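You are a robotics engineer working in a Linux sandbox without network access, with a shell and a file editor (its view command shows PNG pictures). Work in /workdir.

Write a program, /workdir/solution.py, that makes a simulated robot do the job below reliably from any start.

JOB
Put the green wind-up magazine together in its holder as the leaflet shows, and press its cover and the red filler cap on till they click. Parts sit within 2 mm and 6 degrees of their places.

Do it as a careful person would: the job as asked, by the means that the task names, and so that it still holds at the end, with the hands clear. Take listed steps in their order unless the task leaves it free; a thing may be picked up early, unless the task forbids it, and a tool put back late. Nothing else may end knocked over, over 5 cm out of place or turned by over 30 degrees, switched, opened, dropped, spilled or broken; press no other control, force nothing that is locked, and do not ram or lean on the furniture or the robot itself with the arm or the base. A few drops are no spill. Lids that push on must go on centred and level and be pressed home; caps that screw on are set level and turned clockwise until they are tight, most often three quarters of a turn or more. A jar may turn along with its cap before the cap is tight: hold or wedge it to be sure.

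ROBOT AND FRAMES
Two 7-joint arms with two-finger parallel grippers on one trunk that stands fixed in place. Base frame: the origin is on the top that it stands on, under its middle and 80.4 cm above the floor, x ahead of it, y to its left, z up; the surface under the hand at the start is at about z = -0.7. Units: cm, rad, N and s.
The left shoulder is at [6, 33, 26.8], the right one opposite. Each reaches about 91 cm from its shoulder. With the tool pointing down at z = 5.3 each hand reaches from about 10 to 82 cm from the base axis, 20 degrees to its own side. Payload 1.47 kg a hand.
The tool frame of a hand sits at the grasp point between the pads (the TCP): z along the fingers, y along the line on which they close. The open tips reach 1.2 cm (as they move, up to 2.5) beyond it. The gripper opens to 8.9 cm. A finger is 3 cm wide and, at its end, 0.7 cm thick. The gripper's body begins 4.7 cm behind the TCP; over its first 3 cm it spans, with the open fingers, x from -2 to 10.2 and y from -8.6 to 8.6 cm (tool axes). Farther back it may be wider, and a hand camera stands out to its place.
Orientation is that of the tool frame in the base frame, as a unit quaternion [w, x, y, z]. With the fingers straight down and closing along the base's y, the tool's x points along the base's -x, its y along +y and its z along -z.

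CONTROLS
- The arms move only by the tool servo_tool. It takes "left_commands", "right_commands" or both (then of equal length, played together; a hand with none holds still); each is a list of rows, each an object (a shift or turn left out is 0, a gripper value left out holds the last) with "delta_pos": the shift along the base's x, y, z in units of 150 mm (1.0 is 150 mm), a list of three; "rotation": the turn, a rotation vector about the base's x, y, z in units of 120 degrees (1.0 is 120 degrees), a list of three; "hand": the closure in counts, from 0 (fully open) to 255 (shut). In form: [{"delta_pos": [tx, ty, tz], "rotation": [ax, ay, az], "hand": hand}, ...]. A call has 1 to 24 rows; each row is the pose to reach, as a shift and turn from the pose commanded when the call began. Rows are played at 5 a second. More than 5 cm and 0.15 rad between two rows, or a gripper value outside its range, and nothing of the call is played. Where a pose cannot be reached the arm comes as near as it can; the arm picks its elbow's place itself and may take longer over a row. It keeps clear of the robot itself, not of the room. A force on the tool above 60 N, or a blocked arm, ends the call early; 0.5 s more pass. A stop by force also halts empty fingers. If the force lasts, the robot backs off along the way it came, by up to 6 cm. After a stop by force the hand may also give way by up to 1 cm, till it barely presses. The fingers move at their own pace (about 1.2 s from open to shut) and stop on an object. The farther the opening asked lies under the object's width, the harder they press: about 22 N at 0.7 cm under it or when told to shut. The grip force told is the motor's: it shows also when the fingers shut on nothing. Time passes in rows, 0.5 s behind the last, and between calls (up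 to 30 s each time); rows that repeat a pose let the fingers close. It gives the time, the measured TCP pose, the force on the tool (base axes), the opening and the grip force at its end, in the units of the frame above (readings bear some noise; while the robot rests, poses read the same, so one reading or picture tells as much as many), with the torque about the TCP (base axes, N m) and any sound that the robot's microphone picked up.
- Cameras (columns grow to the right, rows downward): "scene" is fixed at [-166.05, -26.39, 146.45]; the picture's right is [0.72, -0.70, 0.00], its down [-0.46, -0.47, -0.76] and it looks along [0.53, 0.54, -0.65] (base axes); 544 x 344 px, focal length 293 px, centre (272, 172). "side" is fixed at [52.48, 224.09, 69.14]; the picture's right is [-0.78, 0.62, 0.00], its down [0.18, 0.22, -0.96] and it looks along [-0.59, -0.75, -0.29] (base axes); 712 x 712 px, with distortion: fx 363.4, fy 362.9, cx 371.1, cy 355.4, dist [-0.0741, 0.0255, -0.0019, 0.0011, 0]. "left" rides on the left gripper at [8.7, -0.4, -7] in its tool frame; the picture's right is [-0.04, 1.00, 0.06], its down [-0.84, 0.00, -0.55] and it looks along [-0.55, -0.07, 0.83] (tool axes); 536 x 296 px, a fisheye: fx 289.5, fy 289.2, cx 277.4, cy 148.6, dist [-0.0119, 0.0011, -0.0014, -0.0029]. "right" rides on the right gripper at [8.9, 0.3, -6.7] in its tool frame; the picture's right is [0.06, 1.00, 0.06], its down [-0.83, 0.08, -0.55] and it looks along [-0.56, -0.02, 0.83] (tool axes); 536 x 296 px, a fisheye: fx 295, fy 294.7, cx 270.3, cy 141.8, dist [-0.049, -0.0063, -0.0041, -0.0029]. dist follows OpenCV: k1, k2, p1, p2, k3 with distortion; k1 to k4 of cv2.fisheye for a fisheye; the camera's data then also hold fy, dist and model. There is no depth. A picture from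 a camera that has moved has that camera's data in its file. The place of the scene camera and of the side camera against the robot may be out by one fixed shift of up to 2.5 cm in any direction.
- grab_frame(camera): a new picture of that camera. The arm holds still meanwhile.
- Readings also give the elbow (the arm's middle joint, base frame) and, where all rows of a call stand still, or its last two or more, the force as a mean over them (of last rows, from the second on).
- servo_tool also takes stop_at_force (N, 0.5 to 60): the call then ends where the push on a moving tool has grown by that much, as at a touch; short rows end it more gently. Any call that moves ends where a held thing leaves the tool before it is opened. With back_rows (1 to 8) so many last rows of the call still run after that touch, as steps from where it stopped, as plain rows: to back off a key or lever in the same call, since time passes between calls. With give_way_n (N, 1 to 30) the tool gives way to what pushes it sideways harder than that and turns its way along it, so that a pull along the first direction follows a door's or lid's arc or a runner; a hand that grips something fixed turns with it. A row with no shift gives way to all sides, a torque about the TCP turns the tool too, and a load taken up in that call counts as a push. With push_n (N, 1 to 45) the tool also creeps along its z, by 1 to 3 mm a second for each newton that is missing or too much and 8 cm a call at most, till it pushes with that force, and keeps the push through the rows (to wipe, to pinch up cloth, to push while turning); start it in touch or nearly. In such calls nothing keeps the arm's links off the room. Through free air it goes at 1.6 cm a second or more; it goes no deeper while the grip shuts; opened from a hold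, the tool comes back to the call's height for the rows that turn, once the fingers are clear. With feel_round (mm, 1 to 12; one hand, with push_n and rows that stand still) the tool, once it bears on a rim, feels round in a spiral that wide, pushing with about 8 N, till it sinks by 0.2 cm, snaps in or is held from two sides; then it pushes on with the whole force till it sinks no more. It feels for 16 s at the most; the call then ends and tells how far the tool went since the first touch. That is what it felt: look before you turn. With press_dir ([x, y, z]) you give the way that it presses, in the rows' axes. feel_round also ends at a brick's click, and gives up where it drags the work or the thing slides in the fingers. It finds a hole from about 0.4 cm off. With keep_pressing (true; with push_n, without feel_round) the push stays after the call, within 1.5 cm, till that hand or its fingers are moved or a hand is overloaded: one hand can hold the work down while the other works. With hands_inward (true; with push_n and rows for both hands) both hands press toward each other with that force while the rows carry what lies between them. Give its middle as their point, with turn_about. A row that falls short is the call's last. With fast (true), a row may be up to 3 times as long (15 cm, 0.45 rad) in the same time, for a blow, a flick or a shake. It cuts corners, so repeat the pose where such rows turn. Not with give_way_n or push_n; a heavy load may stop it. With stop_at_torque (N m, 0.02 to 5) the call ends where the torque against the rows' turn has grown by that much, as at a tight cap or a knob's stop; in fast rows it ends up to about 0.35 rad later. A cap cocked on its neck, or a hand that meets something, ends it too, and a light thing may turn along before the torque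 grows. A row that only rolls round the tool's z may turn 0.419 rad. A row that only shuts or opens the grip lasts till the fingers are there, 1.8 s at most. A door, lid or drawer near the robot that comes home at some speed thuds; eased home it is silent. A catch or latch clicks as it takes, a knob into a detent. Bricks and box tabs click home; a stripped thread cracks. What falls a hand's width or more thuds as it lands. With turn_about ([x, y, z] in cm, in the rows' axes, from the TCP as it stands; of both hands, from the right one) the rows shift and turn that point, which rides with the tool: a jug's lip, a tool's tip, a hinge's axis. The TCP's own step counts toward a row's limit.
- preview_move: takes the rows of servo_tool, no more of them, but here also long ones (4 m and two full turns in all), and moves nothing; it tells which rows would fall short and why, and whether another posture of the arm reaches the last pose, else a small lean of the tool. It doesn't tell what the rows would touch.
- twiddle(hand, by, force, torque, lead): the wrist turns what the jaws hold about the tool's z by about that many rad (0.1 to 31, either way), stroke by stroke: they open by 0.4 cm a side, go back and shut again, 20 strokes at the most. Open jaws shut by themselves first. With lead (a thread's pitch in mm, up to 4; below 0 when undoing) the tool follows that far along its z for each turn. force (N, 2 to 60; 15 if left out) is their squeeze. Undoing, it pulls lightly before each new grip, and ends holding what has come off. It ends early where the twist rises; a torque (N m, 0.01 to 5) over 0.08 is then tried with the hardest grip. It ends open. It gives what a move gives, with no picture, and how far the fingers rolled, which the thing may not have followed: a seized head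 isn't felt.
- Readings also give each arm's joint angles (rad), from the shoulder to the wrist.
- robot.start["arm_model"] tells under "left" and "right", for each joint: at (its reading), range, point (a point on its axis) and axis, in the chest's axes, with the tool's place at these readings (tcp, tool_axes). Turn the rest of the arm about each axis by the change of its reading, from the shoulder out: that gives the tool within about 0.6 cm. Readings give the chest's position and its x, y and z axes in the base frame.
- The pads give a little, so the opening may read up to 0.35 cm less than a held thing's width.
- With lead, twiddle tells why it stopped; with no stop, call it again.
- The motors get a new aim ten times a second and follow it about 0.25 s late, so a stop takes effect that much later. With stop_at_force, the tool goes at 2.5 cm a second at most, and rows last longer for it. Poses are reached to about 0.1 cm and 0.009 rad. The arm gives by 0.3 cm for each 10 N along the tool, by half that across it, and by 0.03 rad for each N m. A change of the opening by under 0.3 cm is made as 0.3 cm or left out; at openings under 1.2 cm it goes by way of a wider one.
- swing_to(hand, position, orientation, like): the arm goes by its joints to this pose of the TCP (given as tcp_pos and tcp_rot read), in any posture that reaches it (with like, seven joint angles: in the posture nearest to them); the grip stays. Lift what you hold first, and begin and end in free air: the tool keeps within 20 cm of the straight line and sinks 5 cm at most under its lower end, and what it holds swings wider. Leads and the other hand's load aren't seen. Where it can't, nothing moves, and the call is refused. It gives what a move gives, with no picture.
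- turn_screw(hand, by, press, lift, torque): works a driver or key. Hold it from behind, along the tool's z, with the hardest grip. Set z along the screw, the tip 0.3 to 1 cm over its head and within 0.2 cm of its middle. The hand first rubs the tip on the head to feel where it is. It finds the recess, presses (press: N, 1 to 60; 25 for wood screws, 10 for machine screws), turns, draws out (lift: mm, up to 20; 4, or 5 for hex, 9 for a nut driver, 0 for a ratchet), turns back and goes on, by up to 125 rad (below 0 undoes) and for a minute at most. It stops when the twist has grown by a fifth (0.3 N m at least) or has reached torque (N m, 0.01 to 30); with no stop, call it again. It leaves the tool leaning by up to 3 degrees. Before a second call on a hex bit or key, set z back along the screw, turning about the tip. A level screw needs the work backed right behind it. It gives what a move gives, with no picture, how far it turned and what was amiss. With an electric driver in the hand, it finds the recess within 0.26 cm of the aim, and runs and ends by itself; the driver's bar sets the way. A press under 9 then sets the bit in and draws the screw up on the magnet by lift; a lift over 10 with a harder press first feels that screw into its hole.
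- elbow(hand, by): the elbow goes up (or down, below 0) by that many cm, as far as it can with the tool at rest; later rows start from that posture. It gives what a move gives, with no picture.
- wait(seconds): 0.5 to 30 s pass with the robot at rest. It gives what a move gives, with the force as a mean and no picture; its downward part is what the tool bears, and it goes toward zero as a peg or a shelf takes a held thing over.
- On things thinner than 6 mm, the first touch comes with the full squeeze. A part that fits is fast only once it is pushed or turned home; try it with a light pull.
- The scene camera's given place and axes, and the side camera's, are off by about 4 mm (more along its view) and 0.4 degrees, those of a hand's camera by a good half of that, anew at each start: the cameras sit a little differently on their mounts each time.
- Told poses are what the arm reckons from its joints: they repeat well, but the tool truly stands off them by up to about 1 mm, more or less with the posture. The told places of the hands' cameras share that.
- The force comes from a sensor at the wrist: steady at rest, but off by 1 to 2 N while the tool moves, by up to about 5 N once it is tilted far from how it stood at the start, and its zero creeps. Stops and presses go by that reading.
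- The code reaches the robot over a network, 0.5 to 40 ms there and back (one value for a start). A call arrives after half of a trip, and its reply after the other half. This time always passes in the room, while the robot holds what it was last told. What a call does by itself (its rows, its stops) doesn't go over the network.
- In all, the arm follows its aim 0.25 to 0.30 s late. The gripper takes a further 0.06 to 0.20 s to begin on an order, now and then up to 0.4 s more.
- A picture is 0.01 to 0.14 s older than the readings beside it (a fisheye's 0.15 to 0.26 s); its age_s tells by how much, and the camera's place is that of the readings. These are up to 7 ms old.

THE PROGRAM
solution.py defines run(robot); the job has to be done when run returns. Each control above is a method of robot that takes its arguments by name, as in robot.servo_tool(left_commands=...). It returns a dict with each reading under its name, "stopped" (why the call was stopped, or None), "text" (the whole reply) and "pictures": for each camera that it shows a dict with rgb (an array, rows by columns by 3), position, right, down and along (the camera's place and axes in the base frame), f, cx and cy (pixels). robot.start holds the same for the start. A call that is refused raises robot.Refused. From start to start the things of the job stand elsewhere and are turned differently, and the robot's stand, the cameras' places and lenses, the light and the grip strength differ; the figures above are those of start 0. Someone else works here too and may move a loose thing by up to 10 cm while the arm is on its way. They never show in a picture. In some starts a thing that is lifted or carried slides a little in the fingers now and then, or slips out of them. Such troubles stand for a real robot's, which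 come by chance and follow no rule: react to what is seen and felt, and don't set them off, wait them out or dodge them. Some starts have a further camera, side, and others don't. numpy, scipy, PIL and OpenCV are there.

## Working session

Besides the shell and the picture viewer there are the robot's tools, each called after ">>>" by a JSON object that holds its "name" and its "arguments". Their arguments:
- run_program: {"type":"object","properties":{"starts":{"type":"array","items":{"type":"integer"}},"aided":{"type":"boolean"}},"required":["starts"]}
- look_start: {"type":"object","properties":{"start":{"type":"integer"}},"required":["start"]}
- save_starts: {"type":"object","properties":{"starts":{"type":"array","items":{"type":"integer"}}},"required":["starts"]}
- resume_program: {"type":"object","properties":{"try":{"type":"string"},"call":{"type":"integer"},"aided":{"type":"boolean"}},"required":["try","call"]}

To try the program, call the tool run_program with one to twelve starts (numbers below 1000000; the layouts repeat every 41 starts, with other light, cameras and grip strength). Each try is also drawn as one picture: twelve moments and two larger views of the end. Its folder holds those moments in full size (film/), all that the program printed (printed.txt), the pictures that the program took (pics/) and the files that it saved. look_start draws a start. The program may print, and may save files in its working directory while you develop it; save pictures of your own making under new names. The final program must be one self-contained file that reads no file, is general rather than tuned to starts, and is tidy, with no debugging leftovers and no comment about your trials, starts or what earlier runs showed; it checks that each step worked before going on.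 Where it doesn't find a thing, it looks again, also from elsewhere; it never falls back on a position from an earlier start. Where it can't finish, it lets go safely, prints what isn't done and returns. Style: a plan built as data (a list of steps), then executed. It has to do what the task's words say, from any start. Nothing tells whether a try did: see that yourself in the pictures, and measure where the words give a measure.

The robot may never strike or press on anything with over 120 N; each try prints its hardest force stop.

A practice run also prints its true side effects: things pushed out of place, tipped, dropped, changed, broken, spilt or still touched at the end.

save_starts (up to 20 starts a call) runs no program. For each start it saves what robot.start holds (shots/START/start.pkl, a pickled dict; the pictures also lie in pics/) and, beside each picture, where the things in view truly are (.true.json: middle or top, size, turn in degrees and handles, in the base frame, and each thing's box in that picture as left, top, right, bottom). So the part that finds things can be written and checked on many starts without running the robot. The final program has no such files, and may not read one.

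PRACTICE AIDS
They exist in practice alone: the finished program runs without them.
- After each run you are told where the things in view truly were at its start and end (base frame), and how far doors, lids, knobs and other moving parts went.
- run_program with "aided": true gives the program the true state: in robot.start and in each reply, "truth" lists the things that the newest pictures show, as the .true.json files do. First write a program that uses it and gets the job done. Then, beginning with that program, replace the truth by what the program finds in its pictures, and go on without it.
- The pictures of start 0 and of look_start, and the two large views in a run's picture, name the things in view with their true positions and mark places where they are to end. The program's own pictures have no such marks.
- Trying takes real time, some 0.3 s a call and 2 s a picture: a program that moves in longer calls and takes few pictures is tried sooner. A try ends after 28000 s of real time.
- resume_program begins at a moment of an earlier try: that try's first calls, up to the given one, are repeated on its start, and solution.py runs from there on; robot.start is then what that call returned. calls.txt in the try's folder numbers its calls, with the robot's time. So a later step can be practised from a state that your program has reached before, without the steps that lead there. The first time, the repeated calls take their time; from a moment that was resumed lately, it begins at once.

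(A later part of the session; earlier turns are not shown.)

```bash
cd /workdir && cat src/d_fit.py src/e_arm.py
```

```text
# ---------------------------------------------------------------- measuring

def sample(image, pixels, interpolation=cv2.INTER_LINEAR):
    count = pixels.size // 2
    grid = np.resize(pixels.astype(np.float32), (count // 256 + 1, 256, 2))
    found = cv2.remap(image, grid, None, interpolation, borderMode=cv2.BORDER_REPLICATE)
    return found.reshape(-1, *image.shape[2:])[:count].reshape(pixels.shape[:-1] + image.shape[2:])


class View:
    """A picture of a hand camera, with the pose of the hand that took it."""

    def __init__(self, picture, tool, opening, mount_error):
        self.picture, self.tool, self.opening, self.mount_error = picture, tool, opening, mount_error
        self.camera = Pose(np.array(picture["position"], float),
                           np.array([picture["right"], picture["down"], picture["along"]], float).T)
        colours = np.asarray(picture["rgb"], np.float32)
        self.image = cv2.GaussianBlur(colours / colours.mean(), (0, 0), 0.6)

    @property
    def eye(self):
        return self.camera.world(self.mount_error[:3])

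    def seen_from(self, frame):
        """The same view in the coordinates of another frame."""
        view = copy(self)
        view.camera, view.tool = frame.inverse().carry(self.camera), frame.inverse().carry(self.tool)
        return view

    def project(self, points):
        lens = self.picture
        ray = (points - self.eye) @ (self.camera.axes @ turn(self.mount_error[3:]))
        off_axis = np.hypot(ray[..., 0], ray[..., 1]) + 1e-9
        angle = np.minimum(np.arctan2(off_axis, ray[..., 2]), 1.3)
        spread = angle * np.polyval([*lens["dist"][3::-1], 1], angle ** 2) / off_axis
        return ray[..., :2] * spread[..., None] * (lens["f"], lens["fy"]) + (lens["cx"], lens["cy"])

    def sees(self, points):
        """Which points are in the picture and not behind the fingers."""
        pixels = self.project(points)
        seen = np.all((pixels > 4) & (pixels < np.array(self.image.shape[1::-1]) - 5), axis=1)
        seen &= unit(points - self.eye) @ self.camera.axes[:, 2] > 0.55
        points, eye = self.tool.local(points), self.tool.local(self.eye)
        half, end = self.opening / 2, tip_reach(self.opening)
        for side in (-1, 1):
            seen &= ~Box((-1.5, 1.5), (side * half, side * (half + 1.1)), (end - 5, end)).hides(points, eye, 0.2)
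        return seen & ~Box((-1.5, 1.5), (-9, 9), (-15, end - 4.5)).hides(points, eye, 0.2)

    def visible_edges(self, thing, around):
        edges = thing.edges(self.eye)
        points = thing.world(edges[:, 0])
        seen = self.sees(points) & ~thing.hides(points, self.eye)
        for other in around:
            if other is not thing:
                seen &= ~other.hides(points, self.eye, -0.015 if other.shape in (HOLDER, SHELL) else 0.1)
        return edges[seen]

    def match(self, thing, edges, reach, tinted):
        """Searches across each edge; gives the pixels found, the directions searched and weights."""
        pixels, ahead, outside = self.project(thing.world(edges[:, :1] + edges * [[0], [0.01], [0.01]])).swapaxes(0, 1)
        along = unit(ahead - pixels)
        across = along[:, ::-1] * (1, -1)
        across *= np.where(((outside - pixels) * across).sum(1) < 0, -1, 1)[:, None]
        steps = np.arange(-reach - 1.5, reach + 1.6, 0.5)
        lines = pixels[:, None] + steps[:, None] * across[:, None]
        colours = np.mean([sample(self.image, lines + side * along[:, None], cv2.INTER_CUBIC)
                           for side in (-1.2, 0, 1.2)], axis=0)
        if tinted:
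            tint = ndimage.gaussian_filter1d(np.log(colours.clip(0) + 0.03) @ thing.shape.tint, 1.5, axis=1)
            slope = (tint[:, :-2] - tint[:, 2:]).clip(0)
        else:
            level = np.linalg.norm(colours.mean(1), axis=1, keepdims=True) + 0.1
            slope = np.linalg.norm(colours[:, 2:] - colours[:, :-2], axis=2) / level
        steps, triples = steps[2:-2], np.array([slope[:, :-2], slope[:, 1:-1], slope[:, 2:]])
        peaks = triples[1] * (triples.argmax(0) == 1) * np.exp(-(steps / reach) ** 2)
        best = peaks.argmax(1)
        before, peak, after = triples[:, np.arange(len(best)), best]
        offset = steps[best] + (0.25 * (after - before) / (2 * peak - before - after + 1e-9)).clip(-0.25, 0.25)
        return pixels + offset[:, None] * across, across, peaks.any(1) * peak ** 2 / (peak ** 2 + 0.05 ** 2)


def fit(views, things, unknowns, reaches, around=(), tinted=False):
    """Adjusts the unknowns (array, index, doubt) till the things' edges lie on those in the pictures.

    `reaches` are the search widths of the rounds in pixels. Gives the share of the edges that agree.
    """
    def values():
        return np.array([array[index] for array, index, _ in unknowns])

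    def misses():
        return np.concatenate([((view.project(thing.world(points)) - pixels) * across).sum(1)
                               for view, thing, points, pixels, across, _ in matches])

    first, trust = values(), np.array([doubt for _, _, doubt in unknowns]) ** -2.0
    for reach in reaches:
        matches = []
        for view, thing in product(views, things):
            edges = view.visible_edges(thing, {*things, *around})
            edges = edges[edges[:, 2].any(1)] if tinted else edges
            if len(edges):
                matches.append((view, thing, edges[:, 0], *view.match(thing, edges, reach, tinted)))
        if not matches:
            return 0.0
        strength, miss, slopes = np.concatenate([match[-1] for match in matches]), misses(), []
        for array, index, _ in unknowns:
            array[index] += 1e-5
            slopes.append((misses() - miss) / 1e-5)
            array[index] -= 1e-5
        slopes, step = np.array(slopes), np.zeros(len(unknowns))
        for _ in range(8):
            weighted = slopes * strength / (1 + ((miss + step @ slopes) / (0.3 * reach)) ** 2) ** 2
            step = -np.linalg.solve(weighted @ slopes.T + np.diag(trust), weighted @ miss + (values() - first) * trust)
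        for (array, index, _), change in zip(unknowns, step):
            array[index] += change
    return float(np.mean(strength * (np.abs(miss + step @ slopes) < 0.7)))
# ---------------------------------------------------------------- arms

WRIST_LENGTH = 24.7


def beads(start, end, radius, count):
    """Spheres (x, y, z, radius) in a row."""
    return np.c_[np.linspace(start, end, count), np.full(count, radius)]


def gap_between(first, second):
    apart = np.linalg.norm(first[:, None, :3] - second[None, :, :3], axis=2)
    return (apart - first[:, None, 3] - second[None, :, 3]).min()


MAST = np.vstack([beads([0, 0, 1], [0, 0, 6], 5.0, 3), beads([-8, 0, 10], [4.0, 0, 10], 3.4, 6),
                  beads([-2, 0, 12], [-15, 0, 70], 2.4, 20), beads([-12, -4, 79], [-12, 4, 79], 6.5, 3)])


def hand_spheres(pose, opening):
    """The gripper above its finger tips, with its camera and the box opposite."""
    rows = [beads([8.9, 0, -7.6], [9.6, 0, -8.6], 2.3, 2), beads([8, 0, -10], [4, 0, -13], 1.6, 3)]
    for side in (-1, 1):
        finger, end = side * opening / 2, tip_reach(opening)
        rows += [beads([0, side * 1.8, -8.5], [0, side * 1.0, -14], 3.8, 3),
                 beads([-4.6, side, -9.5], [-4.6, side, -13], 2.2, 2),
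                 beads([0, finger + side * 0.4, end - 4], [0, finger + side * 2.6, end - 7.5], 1.8, 3)]
    spheres = np.vstack(rows)
    spheres[:, :3] = pose.world(spheres[:, :3])
    return spheres


class Arm:
    """One arm: its kinematics and its plain moves. `readings` is shared with the other arm."""

    def __init__(self, robot, side, readings):
        self.robot, self.side, self.readings = robot, side, readings
        self.model = {key: np.array(value, float) for key, value in robot.start["arm_model"][side].items()}
        self.chest = np.array(readings["chest position"], float)
        self.shoulder = self.model["point"][0] + self.chest
        self.aim, self.parking = self.pose, self.joints
        picture = robot.start["pictures"][side]
        self.lens = self.pose.local(np.array(picture["position"]))
        self.sight = np.array(picture["along"]) @ self.pose.axes
        self.mount_error = np.zeros(6)
        self.calibrated = False
        self.clicks, self.barred = 0, []

    @property
    def pose(self):
        axes = Rotation.from_quat(np.roll(self.readings[self.side + "_tcp_rot"], -1)).as_matrix()
        return Pose(np.array(self.readings[self.side + "_tcp_pos"], float), axes)

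    @property
    def joints(self):
        return np.array(self.readings[self.side + "_joint angles"], float)

    @property
    def opening(self):
        return self.readings[self.side + "_opening"]

    def chain(self, joints):
        """The joints' points and axes, and the tool's pose."""
        spin, shift, points, axes = np.eye(3), self.chest, [], []
        for point, axis, angle in zip(self.model["point"], self.model["axis"], joints - self.model["at"]):
            points.append(spin @ point + shift)
            axes.append(spin @ axis)
            spin = spin @ turn(axis * angle)
            shift = points[-1] - spin @ point
        tool = Pose(spin @ self.model["tcp"] + shift, spin @ self.model["tool_axes"].T)
        return np.array(points), np.array(axes), tool

    def polar(self, pose):
        """The wrist's radius and bearing about the shoulder; the tool's height, twist and pitch."""
        wrist = pose.world(-WRIST_LENGTH * UP) - self.shoulder
        bearing = np.arctan2(wrist[1], wrist[0])
        heading = np.arctan2(pose.axes[0, 1], -pose.axes[1, 1])
        return np.array([np.hypot(*wrist[:2]), bearing, pose.position[2], wrap(heading - bearing),
                         np.arctan2(pose.axes[2, 0], -pose.axes[2, 2])])

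    def from_polar(self, radius, bearing, height, twist, pitch):
        axes = tool_axes(bearing + twist, pitch)
        wrist = self.shoulder + radius * np.array([np.cos(bearing), np.sin(bearing), 0])
        return Pose(wrist + WRIST_LENGTH * axes[:, 2], axes).at_height(height)

    def posture(self, pose):
        """The joint angles that reach the pose with the elbow up, or None."""
        if not 19 < np.linalg.norm(pose.world(-WRIST_LENGTH * UP) - self.shoulder) < 71.5:
            return None
        if any(pose.apart(barred) < 1.5 for barred in self.barred):
            return None
        _, bearing, _, twist, _ = self.polar(pose)
        first, last = np.sign(self.model["axis"][[0, 6], 2])
        joints = np.array([first * bearing, -0.1, 0, 2.1, 0, 1.14, last * twist])
        ease = np.array([1, 1, 0.1, 1, 1, 1, 1])
        for _ in range(30):
            points, axes, tool = self.chain(joints)
            miss = np.r_[(pose.position - tool.position) / 30, turn_between(tool.axes, pose.axes)]
            if np.abs(miss).max() < 2e-3:
                low, high = self.model["range"].T
                return joints if np.all((joints > low + 0.06) & (joints < high - 0.06)) else None
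            slope = np.c_[np.cross(axes, tool.position - points) / 30, axes].T
            step = ease * (slope.T @ np.linalg.solve(slope * ease @ slope.T + 1e-3 * np.eye(6), miss))
            joints = joints + step / max(1, np.abs(step).max() / 0.4)
        return None

    def pedestal(self):
        foot = np.r_[self.shoulder[:2], 0]
        return np.vstack([beads(foot - UP, foot, 6.3, 1), beads(foot + 3 * UP, foot + 15 * UP, 5.0, 5),
                          beads(foot + 19 * UP, foot, 6.0, 1), beads(self.shoulder, foot, 10.0, 1)])

    def links(self, joints):
        """Spheres round the upper arm, and round the forearm and wrist."""
        points, axes, tool = self.chain(joints)
        bend = points[4] + axes[4] * ((points[3] - points[4]) @ axes[4])
        upper = np.vstack([beads(points[1], points[2], 7.0, 6)[1:], beads(points[3], bend, 7.5, 2)])
        lower = np.vstack([beads(bend, points[4], 5.5, 7), beads(points[4] - 3 * axes[5], points[4] + 3 * axes[5], 5.5, 2),
                           beads(tool.world(-WRIST_LENGTH * UP), tool.world(-17 * UP), 4.6, 3)])
        return upper, lower

    def body(self, joints):
        return np.vstack([*self.links(joints), hand_spheres(self.chain(joints)[2], FULL_OPENING)])

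    def looking_at(self, target, distance, heading, slant):
        """The pose in which the camera aims at the target, `slant` off the vertical."""
        axes = tool_axes(heading, np.arctan2(-self.sight[0], self.sight[2]) - slant)
        return Pose(target - axes @ (self.lens + distance * self.sight), axes)

    def _note(self, reply, aim):
        """Takes in a reply; True if the move went all the way."""
        self.readings.update(reply)
        self.clicks += "click" in reply["text"]
        whole = not reply["stopped"] and "out of reach" not in reply["text"]
        self.aim = aim if whole and aim is not None else self.pose
        return whole

    def _rows(self, pose, stride, rests, opening=None):
        shift, spin = pose.position - self.aim.position, turn_between(self.aim.axes, pose.axes)
        count = int(max(np.linalg.norm(shift) / stride, np.linalg.norm(spin) / 0.13)) + 1
        count = min(count, 24 - rests)
        grip = {} if opening is None else {"hand": float(np.clip(255 * (1 - opening / FULL_OPENING), 0, 255))}
        shares = [step / count for step in range(1, count + 1)] + [1.0] * rests
        return {self.side + "_commands": [{"delta_pos": (shift * share / 15).tolist(),
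                                           "rotation": (spin * share / np.radians(120)).tolist(), **grip}
                                          for share in shares]}

    def can_slide(self, pose):
        return "fall short" not in self.robot.preview_move(**self._rows(pose, 4.0, 0))["text"]

    def slide(self, pose, stride=3.0, rests=1, opening=None, **options):
        """Moves in a straight line."""
        reply = self.robot.servo_tool(**self._rows(pose, stride, rests, opening), **options)
        return self._note(reply, None if "push_n" in options else pose)

    def set_opening(self, opening):
        if abs(opening - self.opening) > 0.1:
            self.slide(self.aim, opening=opening, rests=2)

    def swing(self, pose, joints):
        """Moves by the joints; where that is refused, a short way in a straight line."""
        orientation = np.roll(Rotation.from_matrix(pose.axes).as_quat(), 1)
        try:
            return self._note(self.robot.swing_to(hand=self.side, position=pose.position.tolist(),
                                                  orientation=orientation.tolist(), like=joints.tolist()), pose)
        except self.robot.Refused:
            if pose.apart(self.aim) < 25 and self.can_slide(pose):
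                return self.slide(pose)
            self.barred.append(pose)
            return False

    def rest(self):
        self._note(self.robot.wait(seconds=0.5), self.aim)

    def look(self):
        self.rest()
        picture = self.robot.grab_frame(camera=self.side)["pictures"][self.side]
        return View(picture, self.pose, self.opening, self.mount_error)
```

```bash
cd /workdir && cat src/f_space.py src/g_find.py src/h_bench.py
```

```text
# ---------------------------------------------------------------- free space

COMPASS = np.array([[np.cos(angle), np.sin(angle)] for angle in np.radians(np.arange(0, 360, 5))])
GRID_CORNER, GRID_SHAPE = np.array([-40, -100, 0]), (140, 220, 46)
TALLEST = 30
AMPLE = 2.5


def tip_spheres(pose, opening):
    half, end = opening / 2 + 0.4, tip_reach(opening) - 0.4
    spheres = np.vstack([beads([-1.1, side * half, end - up], [1.1, side * half, end - up], 0.45 + 0.1 * up, 4)
                         for side in (-1, 1) for up in (0, 0.8, 2)])
    spheres[:, :3] = pose.world(spheres[:, :3])
    return spheres


class Space:
    """Where the arms may go: inside a convex fence, above what stands on the bench and clear of the robot."""

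    def __init__(self, arms):
        self.arms, self.fence = arms, np.zeros(len(COMPASS))
        for arm in arms:
            self.allow(np.vstack([arm.body(arm.joints), MAST, [*arm.shoulder, 13]]))
        self.set_relief(np.full(GRID_SHAPE[:2], TALLEST), 0.0)

    def other(self, arm):
        return self.arms[arm is self.arms[0]]

    def allow(self, spheres):
        self.fence = np.maximum(self.fence, (spheres[:, :2] @ COMPASS.T + spheres[:, 3:]).max(0))

    def set_relief(self, heights, bench):
        self.heights, self.corner = heights, GRID_CORNER + bench * UP
        solid = np.arange(GRID_SHAPE[2]) <= heights[..., None]
        self.distance = ndimage.distance_transform_edt(~solid) - (ndimage.distance_transform_edt(solid) - 1).clip(0)

    def above_relief(self, spheres):
        cells = (spheres[:, :3] - self.corner).T
        return (ndimage.map_coordinates(self.distance, cells, order=1, mode="nearest") - spheres[:, 3]).min()

    def room(self, arm, postures, opening, load=None):
        """The least gap that the arm leaves in these postures while the other arm is parked.

        With `load` (points in the tool's frame), these and the finger tips count too.
        """
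        other = self.other(arm)
        fixed = np.vstack([MAST, other.pedestal(), other.body(other.parking) + (0, 0, 0, 2.5)])
        pedestal, least = arm.pedestal(), np.inf
        for joints in postures:
            tool = arm.chain(joints)[2]
            upper, lower = arm.links(joints)
            hand = hand_spheres(tool, opening)
            if load is not None:
                hand = np.vstack([hand, tip_spheres(tool, opening), np.c_[tool.world(load), np.zeros(len(load))]])
            outer, whole = np.vstack([lower[4:], hand]), np.vstack([upper, lower, hand])
            inside = (self.fence - whole[:, :2] @ COMPASS.T - whole[:, 3:]).min()
            least = min(least, AMPLE + 2 * inside, self.above_relief(outer), gap_between(outer, pedestal),
                        gap_between(whole, fixed))
        return least

    def room_at(self, arm, poses, opening, load=None):
        postures = []
        for pose in poses:
            postures.append(arm.posture(pose))
            if postures[-1] is None:
                return -np.inf
        return self.room(arm, postures, opening, load)

    def route(self, arm, goal, load):
        """The lowest way to the goal that leaves ample room, else the roomiest: its room and its stops."""
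        start, end = arm.polar(arm.aim), arm.polar(goal)
        wanted = min(AMPLE, self.room(arm, [arm.joints], arm.opening, load) - 0.3,
                     self.room_at(arm, [goal], arm.opening, load) - 0.3)
        best = -np.inf, []
        for height, bulge in product(np.arange(min(start[2], end[2]), 60, 5), (0, 7, -7, 15, -15)):
            hops = int(max(np.max(np.abs(end - start) / (9, 1.0, np.inf, 7, 0.35)), abs(bulge) / 4)) + 1
            shares = np.linspace(0, 1, hops + 1)
            path = start + shares[:, None] * (end - start)
            path[:, 0] += bulge * np.sin(np.pi * shares)
            path[:, 2] = path[:, 2].clip(height)
            poses = [arm.aim.at_height(height)][:int(height > start[2] + 0.2)]
            poses += [arm.from_polar(*place) for place in path[1:-1]]
            poses += [goal.at_height(height)][:int(height > end[2] + 0.2)] + [goal]
            postures = [arm.posture(pose) for pose in poses]
            if any(joints is None for joints in postures):
                continue
            room = np.inf
            for before, after in zip([arm.joints, *postures], postures):
                count = int(np.max(np.abs(after - before) * (12, 10, 6, 8, 4, 5, 2.5))) + 2
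                room = min(room, self.room(arm, np.linspace(before, after, count)[1:], arm.opening, load))
                if room < best[0]:
                    break
            if room > best[0] + 0.1:
                best = room, list(zip(poses, postures))
            if best[0] >= wanted:
                break
        return best
# ---------------------------------------------------------------- finding things

def ground_grid(centre, half, cell, height):
    """Points of a level square, x along the first index."""
    steps = np.arange(-half, half + cell / 2, cell)
    return np.stack(np.meshgrid(centre[0] + steps, centre[1] + steps, [height], indexing="ij"), -1)[:, :, 0]


def rectified(view, grid):
    """The log colours that the view shows at the grid's points, and which of them it sees."""
    seen = view.sees(grid.reshape(-1, 3)).reshape(grid.shape[:-1])
    return np.log(sample(view.image, view.project(grid)) + 0.03), seen


def frame_kernel(yaw, cell, outer, inner=(0, 0)):
    """Averages over a turned rectangle, less an inner one; both are given by their half sides."""
    points = np.abs(ground_grid((0, 0), cell * np.ceil(np.hypot(*outer) / cell), cell, 0) @ turn(yaw * UP))[..., :2]
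    inside = np.all(points < outer, axis=-1) & ~np.all(points < inner, axis=-1)
    return (inside / inside.sum()).astype(np.float32)


def in_holder(holder):
    shell = Thing(SHELL, holder.position)
    shell.state = holder.state
    return shell


def spot_holder(view, level):
    """Looks for a green oblong in a frame of wood."""
    cell = 0.4
    grid = ground_grid(view.eye, 36, cell, level + 1.2)
    colours, seen = rectified(view, grid)
    colours = (colours - np.median(colours[seen], axis=0)) * seen[..., None]
    red, yellow = (colours @ (1, -1, 0)).clip(-0.3, 0.35), (colours @ (0.3, 0.7, -1)).clip(0, 0.3)
    best, holder = 0.11, None
    for yaw in np.radians(np.arange(-180, 0, 3)):
        inside, frame = frame_kernel(yaw, cell, (8.3, 2.8)), frame_kernel(yaw, cell, (10.6, 4.4), (8.7, 3.1))
        outside = frame_kernel(yaw, cell, (12.5, 6.2), (11.3, 5.0))
        score = np.minimum(cv2.filter2D(red, -1, frame) - cv2.filter2D(red, -1, inside),
                           1.5 * (cv2.filter2D(yellow, -1, inside) - cv2.filter2D(yellow, -1, outside)))
        score *= cv2.filter2D(yellow, -1, frame) > 0.14
        if score.max() > best:
            best, holder = score.max(), Thing(HOLDER, grid.reshape(-1, 3)[score.argmax()] - 0.3 * UP, yaw)
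    if holder:
        fit([view], [holder, in_holder(holder)], holder.free(2, X, Y) + holder.free(0.1, YAW, SCALE),
            (8, 6, 4, 3), tinted=True)
    spot_holder.best = best
    return holder


def calibrate(views, holder, unknowns):
    """Fits those unknowns of the holder together with the errors in the cameras' mountings."""
    things = [holder, in_holder(holder)]
    for error in {id(view.mount_error): view.mount_error for view in views}.values():
        unknowns = unknowns + [(error, index, 0.2 if index < 3 else 0.004) for index in range(6)]
    fit(views, things, unknowns, (14, 10, 7, 5, 3, 2), tinted=True)
    return fit(views, things, unknowns, (3, 2, 2, 1.5, 1.5))


def bare_bench(view):
    """Which pixels show the plain bench top."""
    colours = np.log(cv2.GaussianBlur(view.image, (0, 0), 1.2) + 0.1)
    slope = np.linalg.norm(np.gradient(colours, axis=(0, 1)), axis=(0, 3))
    smooth = ndimage.binary_erosion(slope < 0.025 + 2.5 * np.percentile(slope, 25), iterations=2, border_value=1)
    hue = np.diff(cv2.GaussianBlur(colours, (0, 0), 2), axis=2)
    lit = smooth & (view.image.mean(2) > 0.25)
    bare = lit & (np.linalg.norm(hue - np.median(hue[:, 120:-120][lit[:, 120:-120]], axis=0), axis=2) < 0.14)
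    patches = ndimage.label(bare)[0]
    return ndimage.binary_dilation(bare & (np.bincount(patches.ravel())[patches] > 5000), iterations=3)


def carve_relief(views, level, low_things):
    """The height of what stands on the bench: space through which the bench is seen is empty."""
    cells = np.stack(np.meshgrid(*map(np.arange, (*GRID_SHAPE[:2], TALLEST + 1)), indexing="ij"), -1)
    points = cells + GRID_CORNER + level * UP
    near = np.all(np.abs(low_things[0].pose.local(points)) < (62, 40, 50), axis=-1)
    seen, empty = np.zeros((2, *near.shape), int)
    for view in views:
        bare = bare_bench(view).astype(np.uint8)
        for thing in low_things:
            outline = thing.world(thing.edges(view.eye, 1.0)[:, 0])
            if view.sees(outline).any():
                outline = cv2.convexHull(view.project(outline).astype(np.int32))
                cv2.polylines(cv2.fillConvexPoly(bare, outline, 1), [outline], True, 1, 10)
        visible = view.sees(points[near])
        seen[near] += visible
        empty[near] += visible * sample(bare, view.project(points[near]), cv2.INTER_NEAREST)
    solid = empty == 0
    standing = np.cumprod(solid, axis=2).astype(bool)
    floating = ndimage.binary_opening(solid & (seen > 1) & (cells[..., 2] < 18), np.ones((2, 2, 2)))
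    return ndimage.grey_opening(((standing | floating) * (cells[..., 2] + 1)).max(2), 2)
# ---------------------------------------------------------------- moving about and looking

NO_LOAD = np.zeros((0, 3))
SURVEY_HEIGHT = 46
# Corners of the zone round the holder that the arms may use: along the bench, and toward the wall behind it.
WORK_ZONE = np.array([(side * x, y, 0) for side in (-1, 1) for x, y in ((64, -58), (66, 0), (55, 26), (20, 33))])


class Bench:
    """The two arms, of which one works while the other is parked, and what they know of the bench."""

    def __init__(self, robot):
        readings = dict(robot.start)
        self.arms = [Arm(robot, side, readings) for side in ("right", "left")]
        self.space = Space(self.arms)
        self.working = None
        self.holder = self.shell = None
        self.level = -0.5
        self.overviews, self.loose, self.fitted = [], {}, {}

    @property
    def things(self):
        return [self.holder, self.shell, *self.loose.values(), *self.fitted.values()]

    def travel(self, arm, goal, load=NO_LOAD, least=-1.0):
        """Takes the hand to the goal; False if there is no way with that much room."""
        if self.working not in (None, arm):
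            idle = self.working
            if not self.travel(idle, idle.chain(idle.parking)[2]):
                return False
        room, stops = self.space.route(arm, goal, load)
        if room < least:
            arm.barred.append(goal)
            return False
        self.working = arm
        return all(arm.swing(pose, joints) for pose, joints in stops)

    def park(self, arm, work):
        """Moves the arm high up, away from the place of work and as far to its own side as it may go."""
        side, places = np.sign(arm.shoulder[1]), []
        for radius, outward, twist in product((26, 33, 40), np.linspace(-0.6, 1.5, 8), (-2, 0, 2)):
            pose = arm.from_polar(radius, side * outward, 56, twist, 0)
            if self.space.room_at(arm, [pose], FULL_OPENING) >= AMPLE:
                merit = np.hypot(*(pose.position - work)[:2]) + 10 * outward - abs(twist - arm.polar(arm.aim)[3])
                places.append((merit, pose))
        for _, pose in sorted(places, key=lambda place: -place[0])[:12]:
            if self.travel(arm, pose, least=0):
                break
        arm.parking, self.working = arm.joints, None

    def choose(self, offers):
        """The roomiest of `offers(arm)`, each (room, choice), or the first with ample room; the working arm goes first."""
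        best = -np.inf, None, None
        for arm in sorted(self.arms, key=lambda arm: arm is not self.working):
            for room, choice in offers(arm):
                if room >= AMPLE:
                    return room, arm, choice
                if room > best[0]:
                    best = room, arm, choice
        return best

    def view(self, target, distance, headings, slants=(0,), least=0.0):
        """A picture of the target from the first of these directions that leaves room, or None."""
        def offers(arm):
            for slant, heading in product(slants, headings):
                pose = arm.looking_at(target, distance, heading, slant)
                yield self.space.room_at(arm, [pose], FULL_OPENING, NO_LOAD), pose

        for _ in range(3):
            room, arm, pose = self.choose(offers)
            if room < least:
                break
            if self.travel(arm, pose):
                return arm.look()
        return None

    def overview(self, spot, along):
        """Adds a picture from high above the spot, if possible with its width along that direction."""
        headings = along + np.radians([90, -90, 65, -65, 115, -115, 35, -35, 145, -145, 0, 180])
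        view = self.view(np.r_[spot[:2], self.level], SURVEY_HEIGHT, headings, (0, 0.25), least=1.0)
        if view:
            self.overviews.append(view)
        return view

    def find_holder(self):
        ahead = np.array([24.0, 6.0, 0.0])
        for arm in self.arms:
            arm.slide(arm.aim.at_height(TALLEST + 8), rests=0)
            arm.parking = arm.joints
        self.park(self.arms[1], ahead)
        for offset in ((0, 0), (0, 22), (0, -18), (12, 8), (-8, 0), (4, 40)):
            view = self.overview(ahead[:2] + offset, np.pi / 2)
            self.holder = view and spot_holder(view, self.level)
            if self.holder:
                break
        else:
            raise Trouble("the holder with the green shell was not found")
        self.shell = in_holder(self.holder)
        zone = WORK_ZONE * np.sign(self.holder.pose.axes[0, 1])
        self.space.allow(np.c_[self.holder.pose.world(zone), np.zeros(len(zone))])
        for arm in (self.working, self.space.other(self.working)):
            self.park(arm, self.holder.position)

    def survey(self):
        for spot in ((0, -12), (26, -8), (24, 13), (0, 13), (-26, 13), (-28, -8)):
            self.overview(self.holder.pose.world(np.r_[spot, 0]), self.holder.state[YAW])
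        self.space.set_relief(carve_relief(self.overviews, self.level, self.things), self.level)

    def calibrate(self, arm):
        """Looks at the holder from far and from near, in directions that differ as much as there is room for."""
        def roomy(distance, slants):
            poses = [arm.looking_at(self.holder.position, distance, heading, slant)
                     for heading, slant in product(np.radians(np.arange(0, 360, 20)), slants)]
            return [pose for pose in poses if self.space.room_at(arm, [pose], FULL_OPENING, NO_LOAD) >= AMPLE]

        near = roomy(19, (-0.05, 0.55))
        chosen = near[:1]
        while len(chosen) < min(6, len(near)):
            chosen.append(max(near, key=lambda pose: min(
                np.linalg.norm((pose.axes - other.axes) * [[1], [1], [2.5]]) for other in chosen)))
        chosen.sort(key=lambda pose: arm.polar(pose)[3])
        chosen[:0] = sorted(roomy(38, (0, 0.3)), key=lambda pose: arm.polar(pose)[3])[:1]
        arm.set_opening(FULL_OPENING)
        views = [arm.look() for pose in chosen if self.travel(arm, pose, least=1.5)]
        if len(views) < 3 or calibrate(views, self.holder) < 0.25:
            raise Trouble(f"the {arm.side} camera could not be calibrated on the holder")
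        arm.calibrated = True
        self.level = self.holder.world(HOLDER.solids[0].low)[2]
```

```bash
cd /workdir && cat src/i_job.py; cat dev/h_log.py dev/h_truth.py dev/h_exp.py dev/lg
```

```text
# ---------------------------------------------------------------- assembling

@dataclass
class Seat:
    """A part's place in the shell's frame, and how the fingers fit in beside it there."""
    shape: Shape
    at: tuple
    turns: int            # in how many evenly spaced turns about the vertical the part fits
    depth: float          # of the finger tips under the part's top
    heading: float = 0.0  # of the fingers' width
    offset: float = 0.0   # of the fingers along their width


ROUND = 18
SEATS = {seat.shape: seat for seat in (
    Seat(DRUM, (*PINS[1], FLOOR), ROUND, 0.72),
    Seat(WHEEL, (*PINS[0], FLOOR), ROUND, 1.1),
    Seat(IDLER, (*PINS[2], FLOOR), ROUND, 0.72, -0.4, 0.55),
    Seat(FEED, (*PINS[3], FLOOR), ROUND, 0.72, 0.5),
    Seat(TUBE, (5.95, 1.75, FLOOR), 1, 0.9),
    Seat(BALLAST, (5.48, -0.85, FLOOR), 2, 0.72, np.pi / 2),
    Seat(COVER, (0, 0, RIM), 1, 1.25),
    Seat(CAP, (*FILLER_HOLE, RIM + COVER.top - 0.33), ROUND, 0.85))}
LEVEL_HAND = Pose(np.zeros(3), tool_axes(0))


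def width_across(thing, heading):
    """The part's width between fingers whose own width lies along `heading` in the part's frame."""
    solid = thing.shape.solids[0]
    return (solid.high - solid.low)[int(abs(np.cos(heading)) > 0.5)] * thing.state[SCALE]


def grip_pose(thing, heading, depth, offset=0.0, pitch=0.0):
    """The tool's pose in the part's frame."""
    axes = tool_axes(heading, pitch)
    tips = np.r_[offset * np.cos(heading), offset * np.sin(heading), (thing.shape.top - depth) * thing.state[STRETCH]]
    return Pose(tips - tip_reach(width_across(thing, heading)) * axes[:, 2], axes)


def turned(pose, angle):
    return Pose(pose.position, pose.axes @ turn(angle * UP))


class Job(Bench):
    def seat_pose(self, shape):
        return Pose(self.shell.world(np.array(SEATS[shape].at)), self.shell.pose.axes)

    @property
    def carry_level(self):
        """The height at which a part's foot passes over the magazine."""
        return self.shell.world((RIM + COVER.top if COVER in self.fitted else FLOOR + DRUM.top) * UP)[2] + 1.0

    def finger_room(self, pose, opening, thing):
        tips = tip_spheres(pose, opening)
        others = np.vstack([other.spheres() for other in self.things if other is not thing])
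        return 6 * gap_between(tips, np.vstack([others, MAST, *[arm.pedestal() for arm in self.arms]]))

    def grips(self, arm, thing):
        """The ways in which the arm can take the part and seat it, each with its room."""
        seat, target = SEATS[thing.shape], self.seat_pose(thing.shape)
        opening = width_across(thing, seat.heading) + 1.4
        for flip in (0, 1):
            grip = grip_pose(thing, seat.heading + flip * np.pi, seat.depth, seat.offset * (-1) ** flip)
            over = target.at_height(self.carry_level).carry(grip)
            room = self.space.room_at(arm, [target.carry(grip), over.shifted(-4 * over.axes[:, 0])], opening)
            if room == -np.inf:
                continue
            angles = 2 * np.pi * np.arange(seat.turns) / seat.turns
            twist = arm.polar(over)[3]
            for angle in sorted(angles, key=lambda angle: abs(arm.polar(turned(thing.pose, angle).carry(grip))[3] - twist)):
                pose = turned(thing.pose, angle).carry(grip)
                yield min(room, self.space.room_at(arm, [pose, pose.shifted(10 * UP)], opening),
                          self.finger_room(pose, opening, thing)), (thing.pose.inverse().carry(pose), opening)

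    def measure(self, views, thing, reaches=(8, 5, 3, 2, 1.5)):
        unknowns = thing.free(1, X, Y) + thing.free(0.05, Z) + thing.free(0.2, YAW) * (SEATS[thing.shape].turns < ROUND)
        if thing.shape.tint:
            fit(views, [thing], unknowns, reaches[:-2], self.things, tinted=True)
            reaches = reaches[-3:]
        return fit(views, [thing], unknowns, reaches, self.things)

    def pick(self, arm, thing, grip, opening):
        arm.set_opening(opening)
        if not self.travel(arm, thing.pose.carry(grip).shifted(10 * UP)):
            return None
        views = [arm.look()]
        log('measure',self.measure(views, thing),thing.state)
        arm.slide(thing.pose.carry(grip).shifted(3 * UP))
        views.append(arm.look())
        log('measure',self.measure(views, thing),thing.state)
        arm.slide(thing.pose.carry(grip).shifted(1.5 * UP))
        arm.slide(thing.pose.carry(grip), 0.4, stop_at_force=6)
        arm.set_opening(0)
        view = arm.look()
        log('measure',self.measure([view], thing, (4, 3, 2, 1.5)),thing.state)
        held = thing.moved_to(view.tool.carry(LEVEL_HAND).inverse().carry(thing.pose))
        del self.loose[thing.shape]
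        arm.slide(arm.aim.shifted((self.carry_level - self.level) * UP), 1.0)
        return held

    def in_hand(self, view, held):
        now = held.moved_to(held.pose)
        agreement = fit([view.seen_from(view.tool.carry(LEVEL_HAND))], [now],
                        now.free(0.3, X, Y, Z) + now.free(0.05, YAW, ROLL, NOD), (8, 5, 3, 2, 1.5))
        log('in hand',agreement,now.state-held.state, 'truth',view.tool.carry(LEVEL_HAND).local(np.array(TRUTH[held.shape.name]['centre']))-held.position,TRUTH[held.shape.name]['tilt'])

    def place(self, arm, held):
        seat = SEATS[held.shape]

        def tool_for(pose):
            return turned(pose, angle).carry(held.pose.inverse()).carry(LEVEL_HAND)

        angles = 2 * np.pi * np.arange(seat.turns) / seat.turns
        if seat.turns == ROUND:
            angles = [held.state[YAW] + seat.heading + flip * np.pi for flip in (0, 1)
                      if held.state[X] * seat.offset * (-1) ** flip <= 0]
        rooms = []
        for angle in angles:
            over = tool_for(self.seat_pose(held.shape).at_height(self.carry_level))
            rooms.append(self.space.room_at(arm, [tool_for(self.seat_pose(held.shape)), over.shifted(-4 * over.axes[:, 0])], arm.opening))
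        angle = angles[np.argmax(rooms)]
        over = tool_for(self.seat_pose(held.shape).at_height(self.carry_level))
        self.travel(arm, over.shifted(-4 * over.axes[:, 0]), LEVEL_HAND.world(held.spheres()[:, :3]))
        for _ in range(2):
            view = arm.look()
            self.in_hand(view, held)
            carried = held.moved_to(view.tool.carry(LEVEL_HAND).carry(held.pose))
            log('shell',fit([view], [self.holder, self.shell], self.holder.free(0.1, X, Y, Z) + self.holder.free(0.01, YAW),
                (4, 3, 2, 1.5), self.things + [carried]), self.holder.state)
            arm.slide(tool_for(self.seat_pose(held.shape).at_height(self.carry_level)), 1.0)
        goal = tool_for(self.seat_pose(held.shape))
        arm.slide(goal.shifted(-0.25 * UP), 0.15, stop_at_force=4)
        log('short by',arm.pose.position-goal.position)
        self.in_hand(arm.look(), held)
        arm.set_opening(arm.opening + 0.7)
        arm.slide(over)
        self.fitted[held.shape] = held.moved_to(self.seat_pose(held.shape))
        arm.look()
        t=TRUTH[held.shape.name];log('RESULT',held.shape.name,self.shell.local(np.r_[t['centre'][:2],t['foot_top_z'][0]])-seat.at,t['yaw'],t['tilt'])

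    def press(self, shape, force):
        arm = self.working
        arm.set_opening(0)
        top = self.fitted[shape].world(shape.top * UP)
        goal = Pose(top + tip_reach(0) * UP, arm.aim.axes)
        arm.slide(goal.shifted(1.2 * UP))
        arm.slide(goal.shifted(-0.3 * UP), 0.15, stop_at_force=3)
        log('touch',arm.pose.position-goal.position)
        if force:
            arm.slide(arm.aim, rests=12, push_n=force)
            log('pressed',arm.pose.position-goal.position,arm.clicks)
            arm.slide(goal.shifted(1.0 * UP))
            arm.slide(goal.shifted(-0.3 * UP), 0.15, stop_at_force=3)
            log('touch',arm.pose.position-goal.position)
        arm.slide(goal.shifted(3 * UP))
        arm.look()
        t=TRUTH[shape.name];log('RESULT',shape.name,self.shell.local(np.r_[t['centre'][:2],t['foot_top_z'][0]])-SEATS[shape].at,t['yaw'],t['tilt'])

    def fit_part(self, shape):
        thing = self.loose[shape]
        room, arm, choice = self.choose(lambda arm: self.grips(arm, thing))
        log('=====',shape.name,room,arm.side)
        if not arm.calibrated:
            self.calibrate(arm)
        self.place(arm, self.pick(arm, thing, *choice))
import pickle,time,traceback
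np.set_printoptions(precision=3,suppress=True,linewidth=200)
TRUTH={};TAG=['x'];COUNT=[0];LOG=open('log.txt','w')
def log(*a): print(*a,file=LOG,flush=True)
def note_truth(o):
    for x in o.get('truth') or []: TRUTH[x['name']]=x
class Spy:
    def __init__(s,r): s.r=r;s.start=r.start;s.Refused=r.Refused;note_truth(r.start);s.n=0;s.last=r.start
    def __getattr__(s,name):
        def call(**k):
            try: o=getattr(s.r,name)(**k)
            except s.r.Refused as e: log('REFUSED',name,e);raise
            s.n+=1;note_truth(o)
            if 'left_tcp_pos' in o: s.last=o
            ex={a:v for a,v in o.items() if a not in('text','pictures','truth','t') and v is not None and not a.startswith(('left_','right_','chest','head')) and 'joints allow' not in a}
            h=k.get('hand') or k.get('camera') or('left' if 'left_commands' in k else 'right')
            if name=='grab_frame':
                COUNT[0]+=1;L=s.last;log(f'  #{s.n} pic {COUNT[0]:03d}_{TAG[0]}')
                pickle.dump(dict(pic=o['pictures'][h],hand=h,T=dict(TRUTH),read={a:v for a,v in L.items() if a.startswith(('left_','right_','chest'))}),open(f'{COUNT[0]:03d}_{TAG[0]}.pkl','wb'))
            elif name=='preview_move': log(f'  #{s.n} preview',ex)
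            elif name!='wait' or ex: log(f'  #{s.n} t{o["t"]} {name[:5]} {h[0]}',o[h+'_tcp_pos'],'F',o[h+'_contact_force'],'w',o[h+'_opening'],o[h+'_grip_force'],{a:v for a,v in k.items() if a not in('hand','position','orientation','like','seconds') and 'commands' not in a} or '',ex or '')
            return o
        return call
_route=Space.route
def route(s,arm,goal,load):
    t=time.process_time();r=_route(s,arm,goal,load);log(' route',arm.side,goal.position,'room %.1f'%r[0],len(r[1]),'%.1fs'%(time.process_time()-t));return r
Space.route=route
PART_NAMES=[s.name for s in(DRUM,WHEEL,IDLER,FEED,TUBE,BALLAST,COVER,CAP)]
def carve_relief(views,level,things):
    G=np.stack(np.meshgrid(*[np.arange(n) for n in GRID_SHAPE[:2]],indexing='ij'),-1)+GRID_CORNER[:2];H=np.zeros(GRID_SHAPE[:2])
    for n,t in TRUTH.items():
        if n in PART_NAMES or 'shell' in n or 'centre' not in t: continue
        L=(G-t['centre'][:2])@turn([0,0,np.radians(t['yaw'])])[:2,:2];m=(np.abs(L)<np.array(t['size'][:2])/2+.5).all(-1);h=t['foot_top_z'][1]-level
        if 'leaflet' in n: h=np.minimum(h,(L[...,1]/t['size'][1]+.5)*h*1.25+1)
        H=np.maximum(H,m*h)
    return H
def run(robot):
    robot=Spy(robot);b=Job(robot)
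    TAG[0]='first';b.find_holder();TAG[0]='over';b.survey();TAG[0]='cal';b.calibrate(b.arms[0])
    def tt(s):
        t=TRUTH[s.name];return Thing(s,t['centre'][:2]+[b.level],np.radians(t['yaw']),b.holder.size)
    for s in SEATS: b.loose[s]=tt(s)
    for s in SEATS:
        TAG[0]=s.name.split()[-2 if 'gear' in s.name else -1];b.loose[s]=tt(s)
        b.fit_part(s);b.press(s,44*(s in(COVER,CAP)))
#!/bin/bash
sed "s/'stopped ([a-z]* hand)': '[^']*'//; s/stopped ([a-z]* hand): //; s/; the commanded pose is now the measured one//; s/  */ /g; s/([a-z]* hand): the force on the tool changed by[^\"]*\"/FORCE/; s/{'stop_at_force': [0-9.]*}//" "$@"
```

```bash
cd /workdir && cat dev/d.py dev/t11.py dev/fake.py dev/layouts.py dev/mont.py; ls runs; ls runs/010_start1 | head -50
```

```text
import sys,os;sys.path.insert(0,'/workdir/dev')
from cam0 import load,bright,mont,glob,q2R,pickle,time
import sol
from sol import *
def view(f,me=None):
    d=load(f);h=d['hand'];r=d['read']
    v=View(d['pic'],Pose(np.array(r[h+'_tcp_pos'],float),q2R(r[h+'_tcp_rot'])),r[h+'_opening'],np.zeros(6) if me is None else me[h]);v.T=d['T'];v.hand=h;v.f=f;return v
def views(run,tag,me=None): return [view(f,me) for f in sorted(glob.glob(f'{run}/*_{tag}.pkl'))]
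def draw(v,things,sc=2,around=()):
    im=cv2.resize(bright(v.picture['rgb']),None,fx=sc,fy=sc,interpolation=cv2.INTER_CUBIC)
    for t in things:
        for u in v.project(t.world(v.visible_edges(t,[*things,*around])[:,0])): cv2.circle(im,tuple(int(round(x*16)) for x in (u+.5)*sc-.5),12,(255,0,255),-1,cv2.LINE_AA,4)
    return im
def crop(im,u,w,h):
    im=cv2.copyMakeBorder(im,h,h,w,w,0);x,y=np.clip(np.array(u,int),0,np.array(im.shape[1::-1])-[2*w,2*h])+[w,h];return im[y-h//2:y+h//2,x-w//2:x+w//2]
SH=dict((s.name,s) for s in(DRUM,WHEEL,IDLER,FEED,TUBE,BALLAST,COVER,CAP))
def true_size(T): return (T['green magazine cover']['size'][0]/16.94,(T['green magazine cover']['size'][2]+T['green magazine shell']['size'][2]+T['winding wheel']['size'][2]+T['red filler cap']['size'][2])/(1.585+2.04+1.875+1.56))
def true_thing(T,shape):
    t=T[shape.name if shape.name in T else 'green magazine shell'];return Thing(shape,t['centre'][:2]+[t['foot_top_z'][0]],np.radians(t['yaw']),true_size(T))
from d import *
def prep(run):
    me={h:np.zeros(6) for h in('left','right')}
    V=views(run,'first',me)+views(run,'over',me)
    if len(V)<5: return None
    for v in V:
        h=spot_holder(v,-.5)
        if h: break
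    calibrate(V,h,h.free(1,X,Y,Z)+h.free(.05,YAW,SCALE));return V,h,V[-1].T
if __name__=='__main__':
  ims=[];L=[];bm=[]
  for run in sorted(glob.glob('runs/009*')+glob.glob('runs/010*'))[:13]:
    r=prep(run)
    if not r: continue
    V,h,T=r;tr=true_thing(T,HOLDER);t0=time.time()
    H=carve_relief(V,h.state[2]-.87,[h]+[true_thing(T,s) for s in SH.values()]);print(run,(h.state-tr.state)[:5],'%.1f'%(time.time()-t0))
    im=cv2.resize(cv2.applyColorMap((H*8).astype(np.uint8),cv2.COLORMAP_TURBO)[::-1,::-1],None,fx=3,fy=3,interpolation=0)
    P=lambda x,y:(int((119.5-y)*3),int((99.5-x)*3))
    for n,t in T.items():
        if 'centre' not in t: continue
        Q=turn(np.radians(t['yaw'])*UP)[:2,:2];cv2.polylines(im,[np.array([P(*(t['centre'][:2]+Q@(np.array(k)*t['size'][:2])/2)) for k in((1,1),(1,-1),(-1,-1),(-1,1))])],True,(255,255,255))
    ims.append(crop(im,P(*h.state[:2]),390,300));L.append(run[9:])
    for v in V[-3:-2]:
        b=bright(v.picture['rgb'],.8);b[bare_bench(v)]//=np.uint8([1,2,2]);bm.append(cv2.resize(b,(390,215)))
  mont(ims,4,'dev/a.png',L);mont(bm,4,'dev/b.png',L)
"""kinematics-only dry run of the survey over all layouts"""
import sys,os;sys.path.insert(0,'/workdir/dev')
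from cam0 import load,q2R,time
from layouts import truth
import sol,numpy as np
class Fake:
    def __init__(s,k): s.start=load(f'/workdir/shots/{k}/start.pkl');s.n=0
    def o(s,**k): s.n+=1;return dict(text='',stopped=None,**k)
    def wait(s,**k): return s.o()
    def grab_frame(s,camera): return dict(pictures=s.start['pictures'])
    def swing_to(s,hand,position,orientation,like): return s.o(**{hand+'_tcp_pos':position,hand+'_tcp_rot':orientation,hand+'_joint angles':like})
    def servo_tool(s,**k):
        h='left' if 'left_commands' in k else 'right';a=s.b.arms[h=='left'];g=a.aim.shifted(np.array(k[h+'_commands'][-1]['delta_pos'])*15);q=a.joints
        for i in range(40):
            P,A,t=a.chain(q);m=np.r_[(g.position-t.position)/30,sol.turn_between(t.axes,g.axes)];q=q+.3*np.linalg.pinv(np.c_[np.cross(A,t.position-P)/30,A].T)@m
        return s.o(**{h+'_tcp_pos':g.position,h+'_joint angles':q})
if __name__=='__main__':
  SH={7:(26.6,42.5,-88),27:(15.4,-4.4,-51),29:(20.8,-6.3,-48),31:(23.7,43.6,-83),35:(31,37,-91)}
  for k in range(41):
    T=truth(k);t=T.get('green magazine shell');x,y,yaw=SH[k] if t is None else t['centre'][:2]+[t['yaw']]
    sol.spot_holder=lambda v,l:sol.Thing(sol.HOLDER,[x,y,.3],np.radians(yaw))
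    sol.carve_relief=lambda *a:np.zeros(sol.GRID_SHAPE[:2])
    r=Fake(k);t0=time.time();b=r.b=sol.Bench(r)
    try: b.find_holder()
    except sol.Trouble: print(k,'FAIL',[a.pose.position.round() for a in b.arms]);continue
    v=b.overviews[0];b.survey()
    print(k,(x,y),'first',v.tool.position.round(),len(b.overviews),[a.polar(a.chain(a.parking)[2])[:2].round(1) for a in b.arms],r.n,'%.0fs'%(time.time()-t0))
import json,glob,pickle,numpy as np,cv2,os
def truth(s):
    T={}
    for f in glob.glob(f'/workdir/shots/{s}/pics/*.true.json'):
        for t in json.load(open(f))['things']: T[t['name']]=t
    return T
if __name__=='__main__':
    S=sorted(int(x) for x in os.listdir('shots'))
    names=set()
    tiles=[]
    col={'green magazine shell':(0,160,0),'green magazine cover':(0,255,0),'red filler cap':(0,0,255),'orange feed tube':(0,128,255),'ballast weight':(60,60,60),'feed gear':(255,0,0),'idler gear':(255,128,0),'spring drum':(255,0,255),'winding wheel':(128,0,128)}
    for s in S:
        T=truth(s); names|=set(T)
        d=pickle.load(open(f'shots/{s}/start.pkl','rb'))
        sh=T.get('green magazine shell',{}); lf=T.get('magazine leaflet',{})
        print(s,sh.get('centre'),sh.get('size'),sh.get('yaw'),'|',lf.get('centre'),lf.get('yaw'),'|',np.round(d['left_tcp_pos']),np.round(d['right_tcp_pos']),[n.split()[-2] for n in col if n not in T],[n for n in col if n in T and T[n]['tilt']],d['pictures']['right']['rgb'].shape[:2],round(d['pictures']['right']['f']))
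        im=np.full((330,480,3),255,np.uint8)
        P=lambda x,y:(int(240-(y-10)*3),int(290-x*3))
        for n,t in T.items():
            c=t.get('centre') or t.get('top'); a=np.radians(t['yaw']);R=np.array([[np.cos(a),-np.sin(a)],[np.sin(a),np.cos(a)]])
            q=[P(*(np.array(c[:2])+R@(np.array(k)*t['size'][:2])/2)) for k in((1,1),(1,-1),(-1,-1),(-1,1))]
            if n in col: cv2.fillPoly(im,[np.array(q)],col[n])
            else:
                cv2.polylines(im,[np.array(q)],True,(0,0,0)); cv2.putText(im,n[:9],P(*c[:2]),0,.35,(0,0,0))
        for y in(33,-33): cv2.circle(im,P(6,y),19,(150,150,150),2)
        cv2.circle(im,P(0,0),9,(150,150,150),2)
        for h in('left','right'): cv2.drawMarker(im,P(*d[h+'_tcp_pos'][:2]),(0,0,200),0,8)
        cv2.putText(im,str(s),(5,20),0,.7,(0,0,0),2); cv2.rectangle(im,(0,0),(479,329),(0,0,0))
        tiles.append(im)
    print(names)
    while len(tiles)%16: tiles.append(tiles[0]*0)
    for k in range(len(tiles)//16):
        cv2.imwrite(f'dev/lay{k}.png',np.vstack([np.hstack(tiles[k*16+r*4:k*16+r*4+4]) for r in range(4)]))
import sys,cv2,numpy as np
def mont(ims,cols,out,labels=None):
    H=max(i.shape[0] for i in ims);W=max(i.shape[1] for i in ims)
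    t=[]
    for k,i in enumerate(ims):
        if i.ndim==2: i=cv2.cvtColor(i,cv2.COLOR_GRAY2BGR)
        c=np.zeros((H,W,3),np.uint8);c[:i.shape[0],:i.shape[1]]=i
        if labels: cv2.putText(c,str(labels[k]),(3,14),0,.45,(0,255,255),1)
        t.append(c)
    while len(t)%cols:t.append(t[0]*0)
    cv2.imwrite(out,np.vstack([np.hstack(t[r:r+cols]) for r in range(0,len(t),cols)]))
if __name__=='__main__':
    out,cols,sc,rot=sys.argv[1],int(sys.argv[2]),float(sys.argv[3]),int(sys.argv[4])
    ims=[cv2.resize(cv2.imread(f),None,fx=sc,fy=sc,interpolation=cv2.INTER_CUBIC if sc>1 else cv2.INTER_AREA) for f in sys.argv[5:]]
    if rot: ims=[i[::-1,::-1] for i in ims]
    mont(ims,cols,out,['/'.join(f.split('/')[-2:])[:-4] for f in sys.argv[5:]])
002_start1
005_start0
006_start30
007_start39
008_start4
009_start0
009_start27
009_start35
010_start1
010_start2
010_start29
010_start3
010_start31
010_start35
010_start4
010_start5
010_start6
010_start7
010_start8
010_start9
011_start5
001_first.pkl
002_over.pkl
003_over.pkl
004_over.pkl
005_over.pkl
006_over.pkl
007_over.pkl
008_cal.pkl
009_cal.pkl
010_cal.pkl
011_cal.pkl
012_cal.pkl
013_cal.pkl
calib.p
calls.txt
film
film.png
log.txt
pics
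printed.txt
solution.py
```

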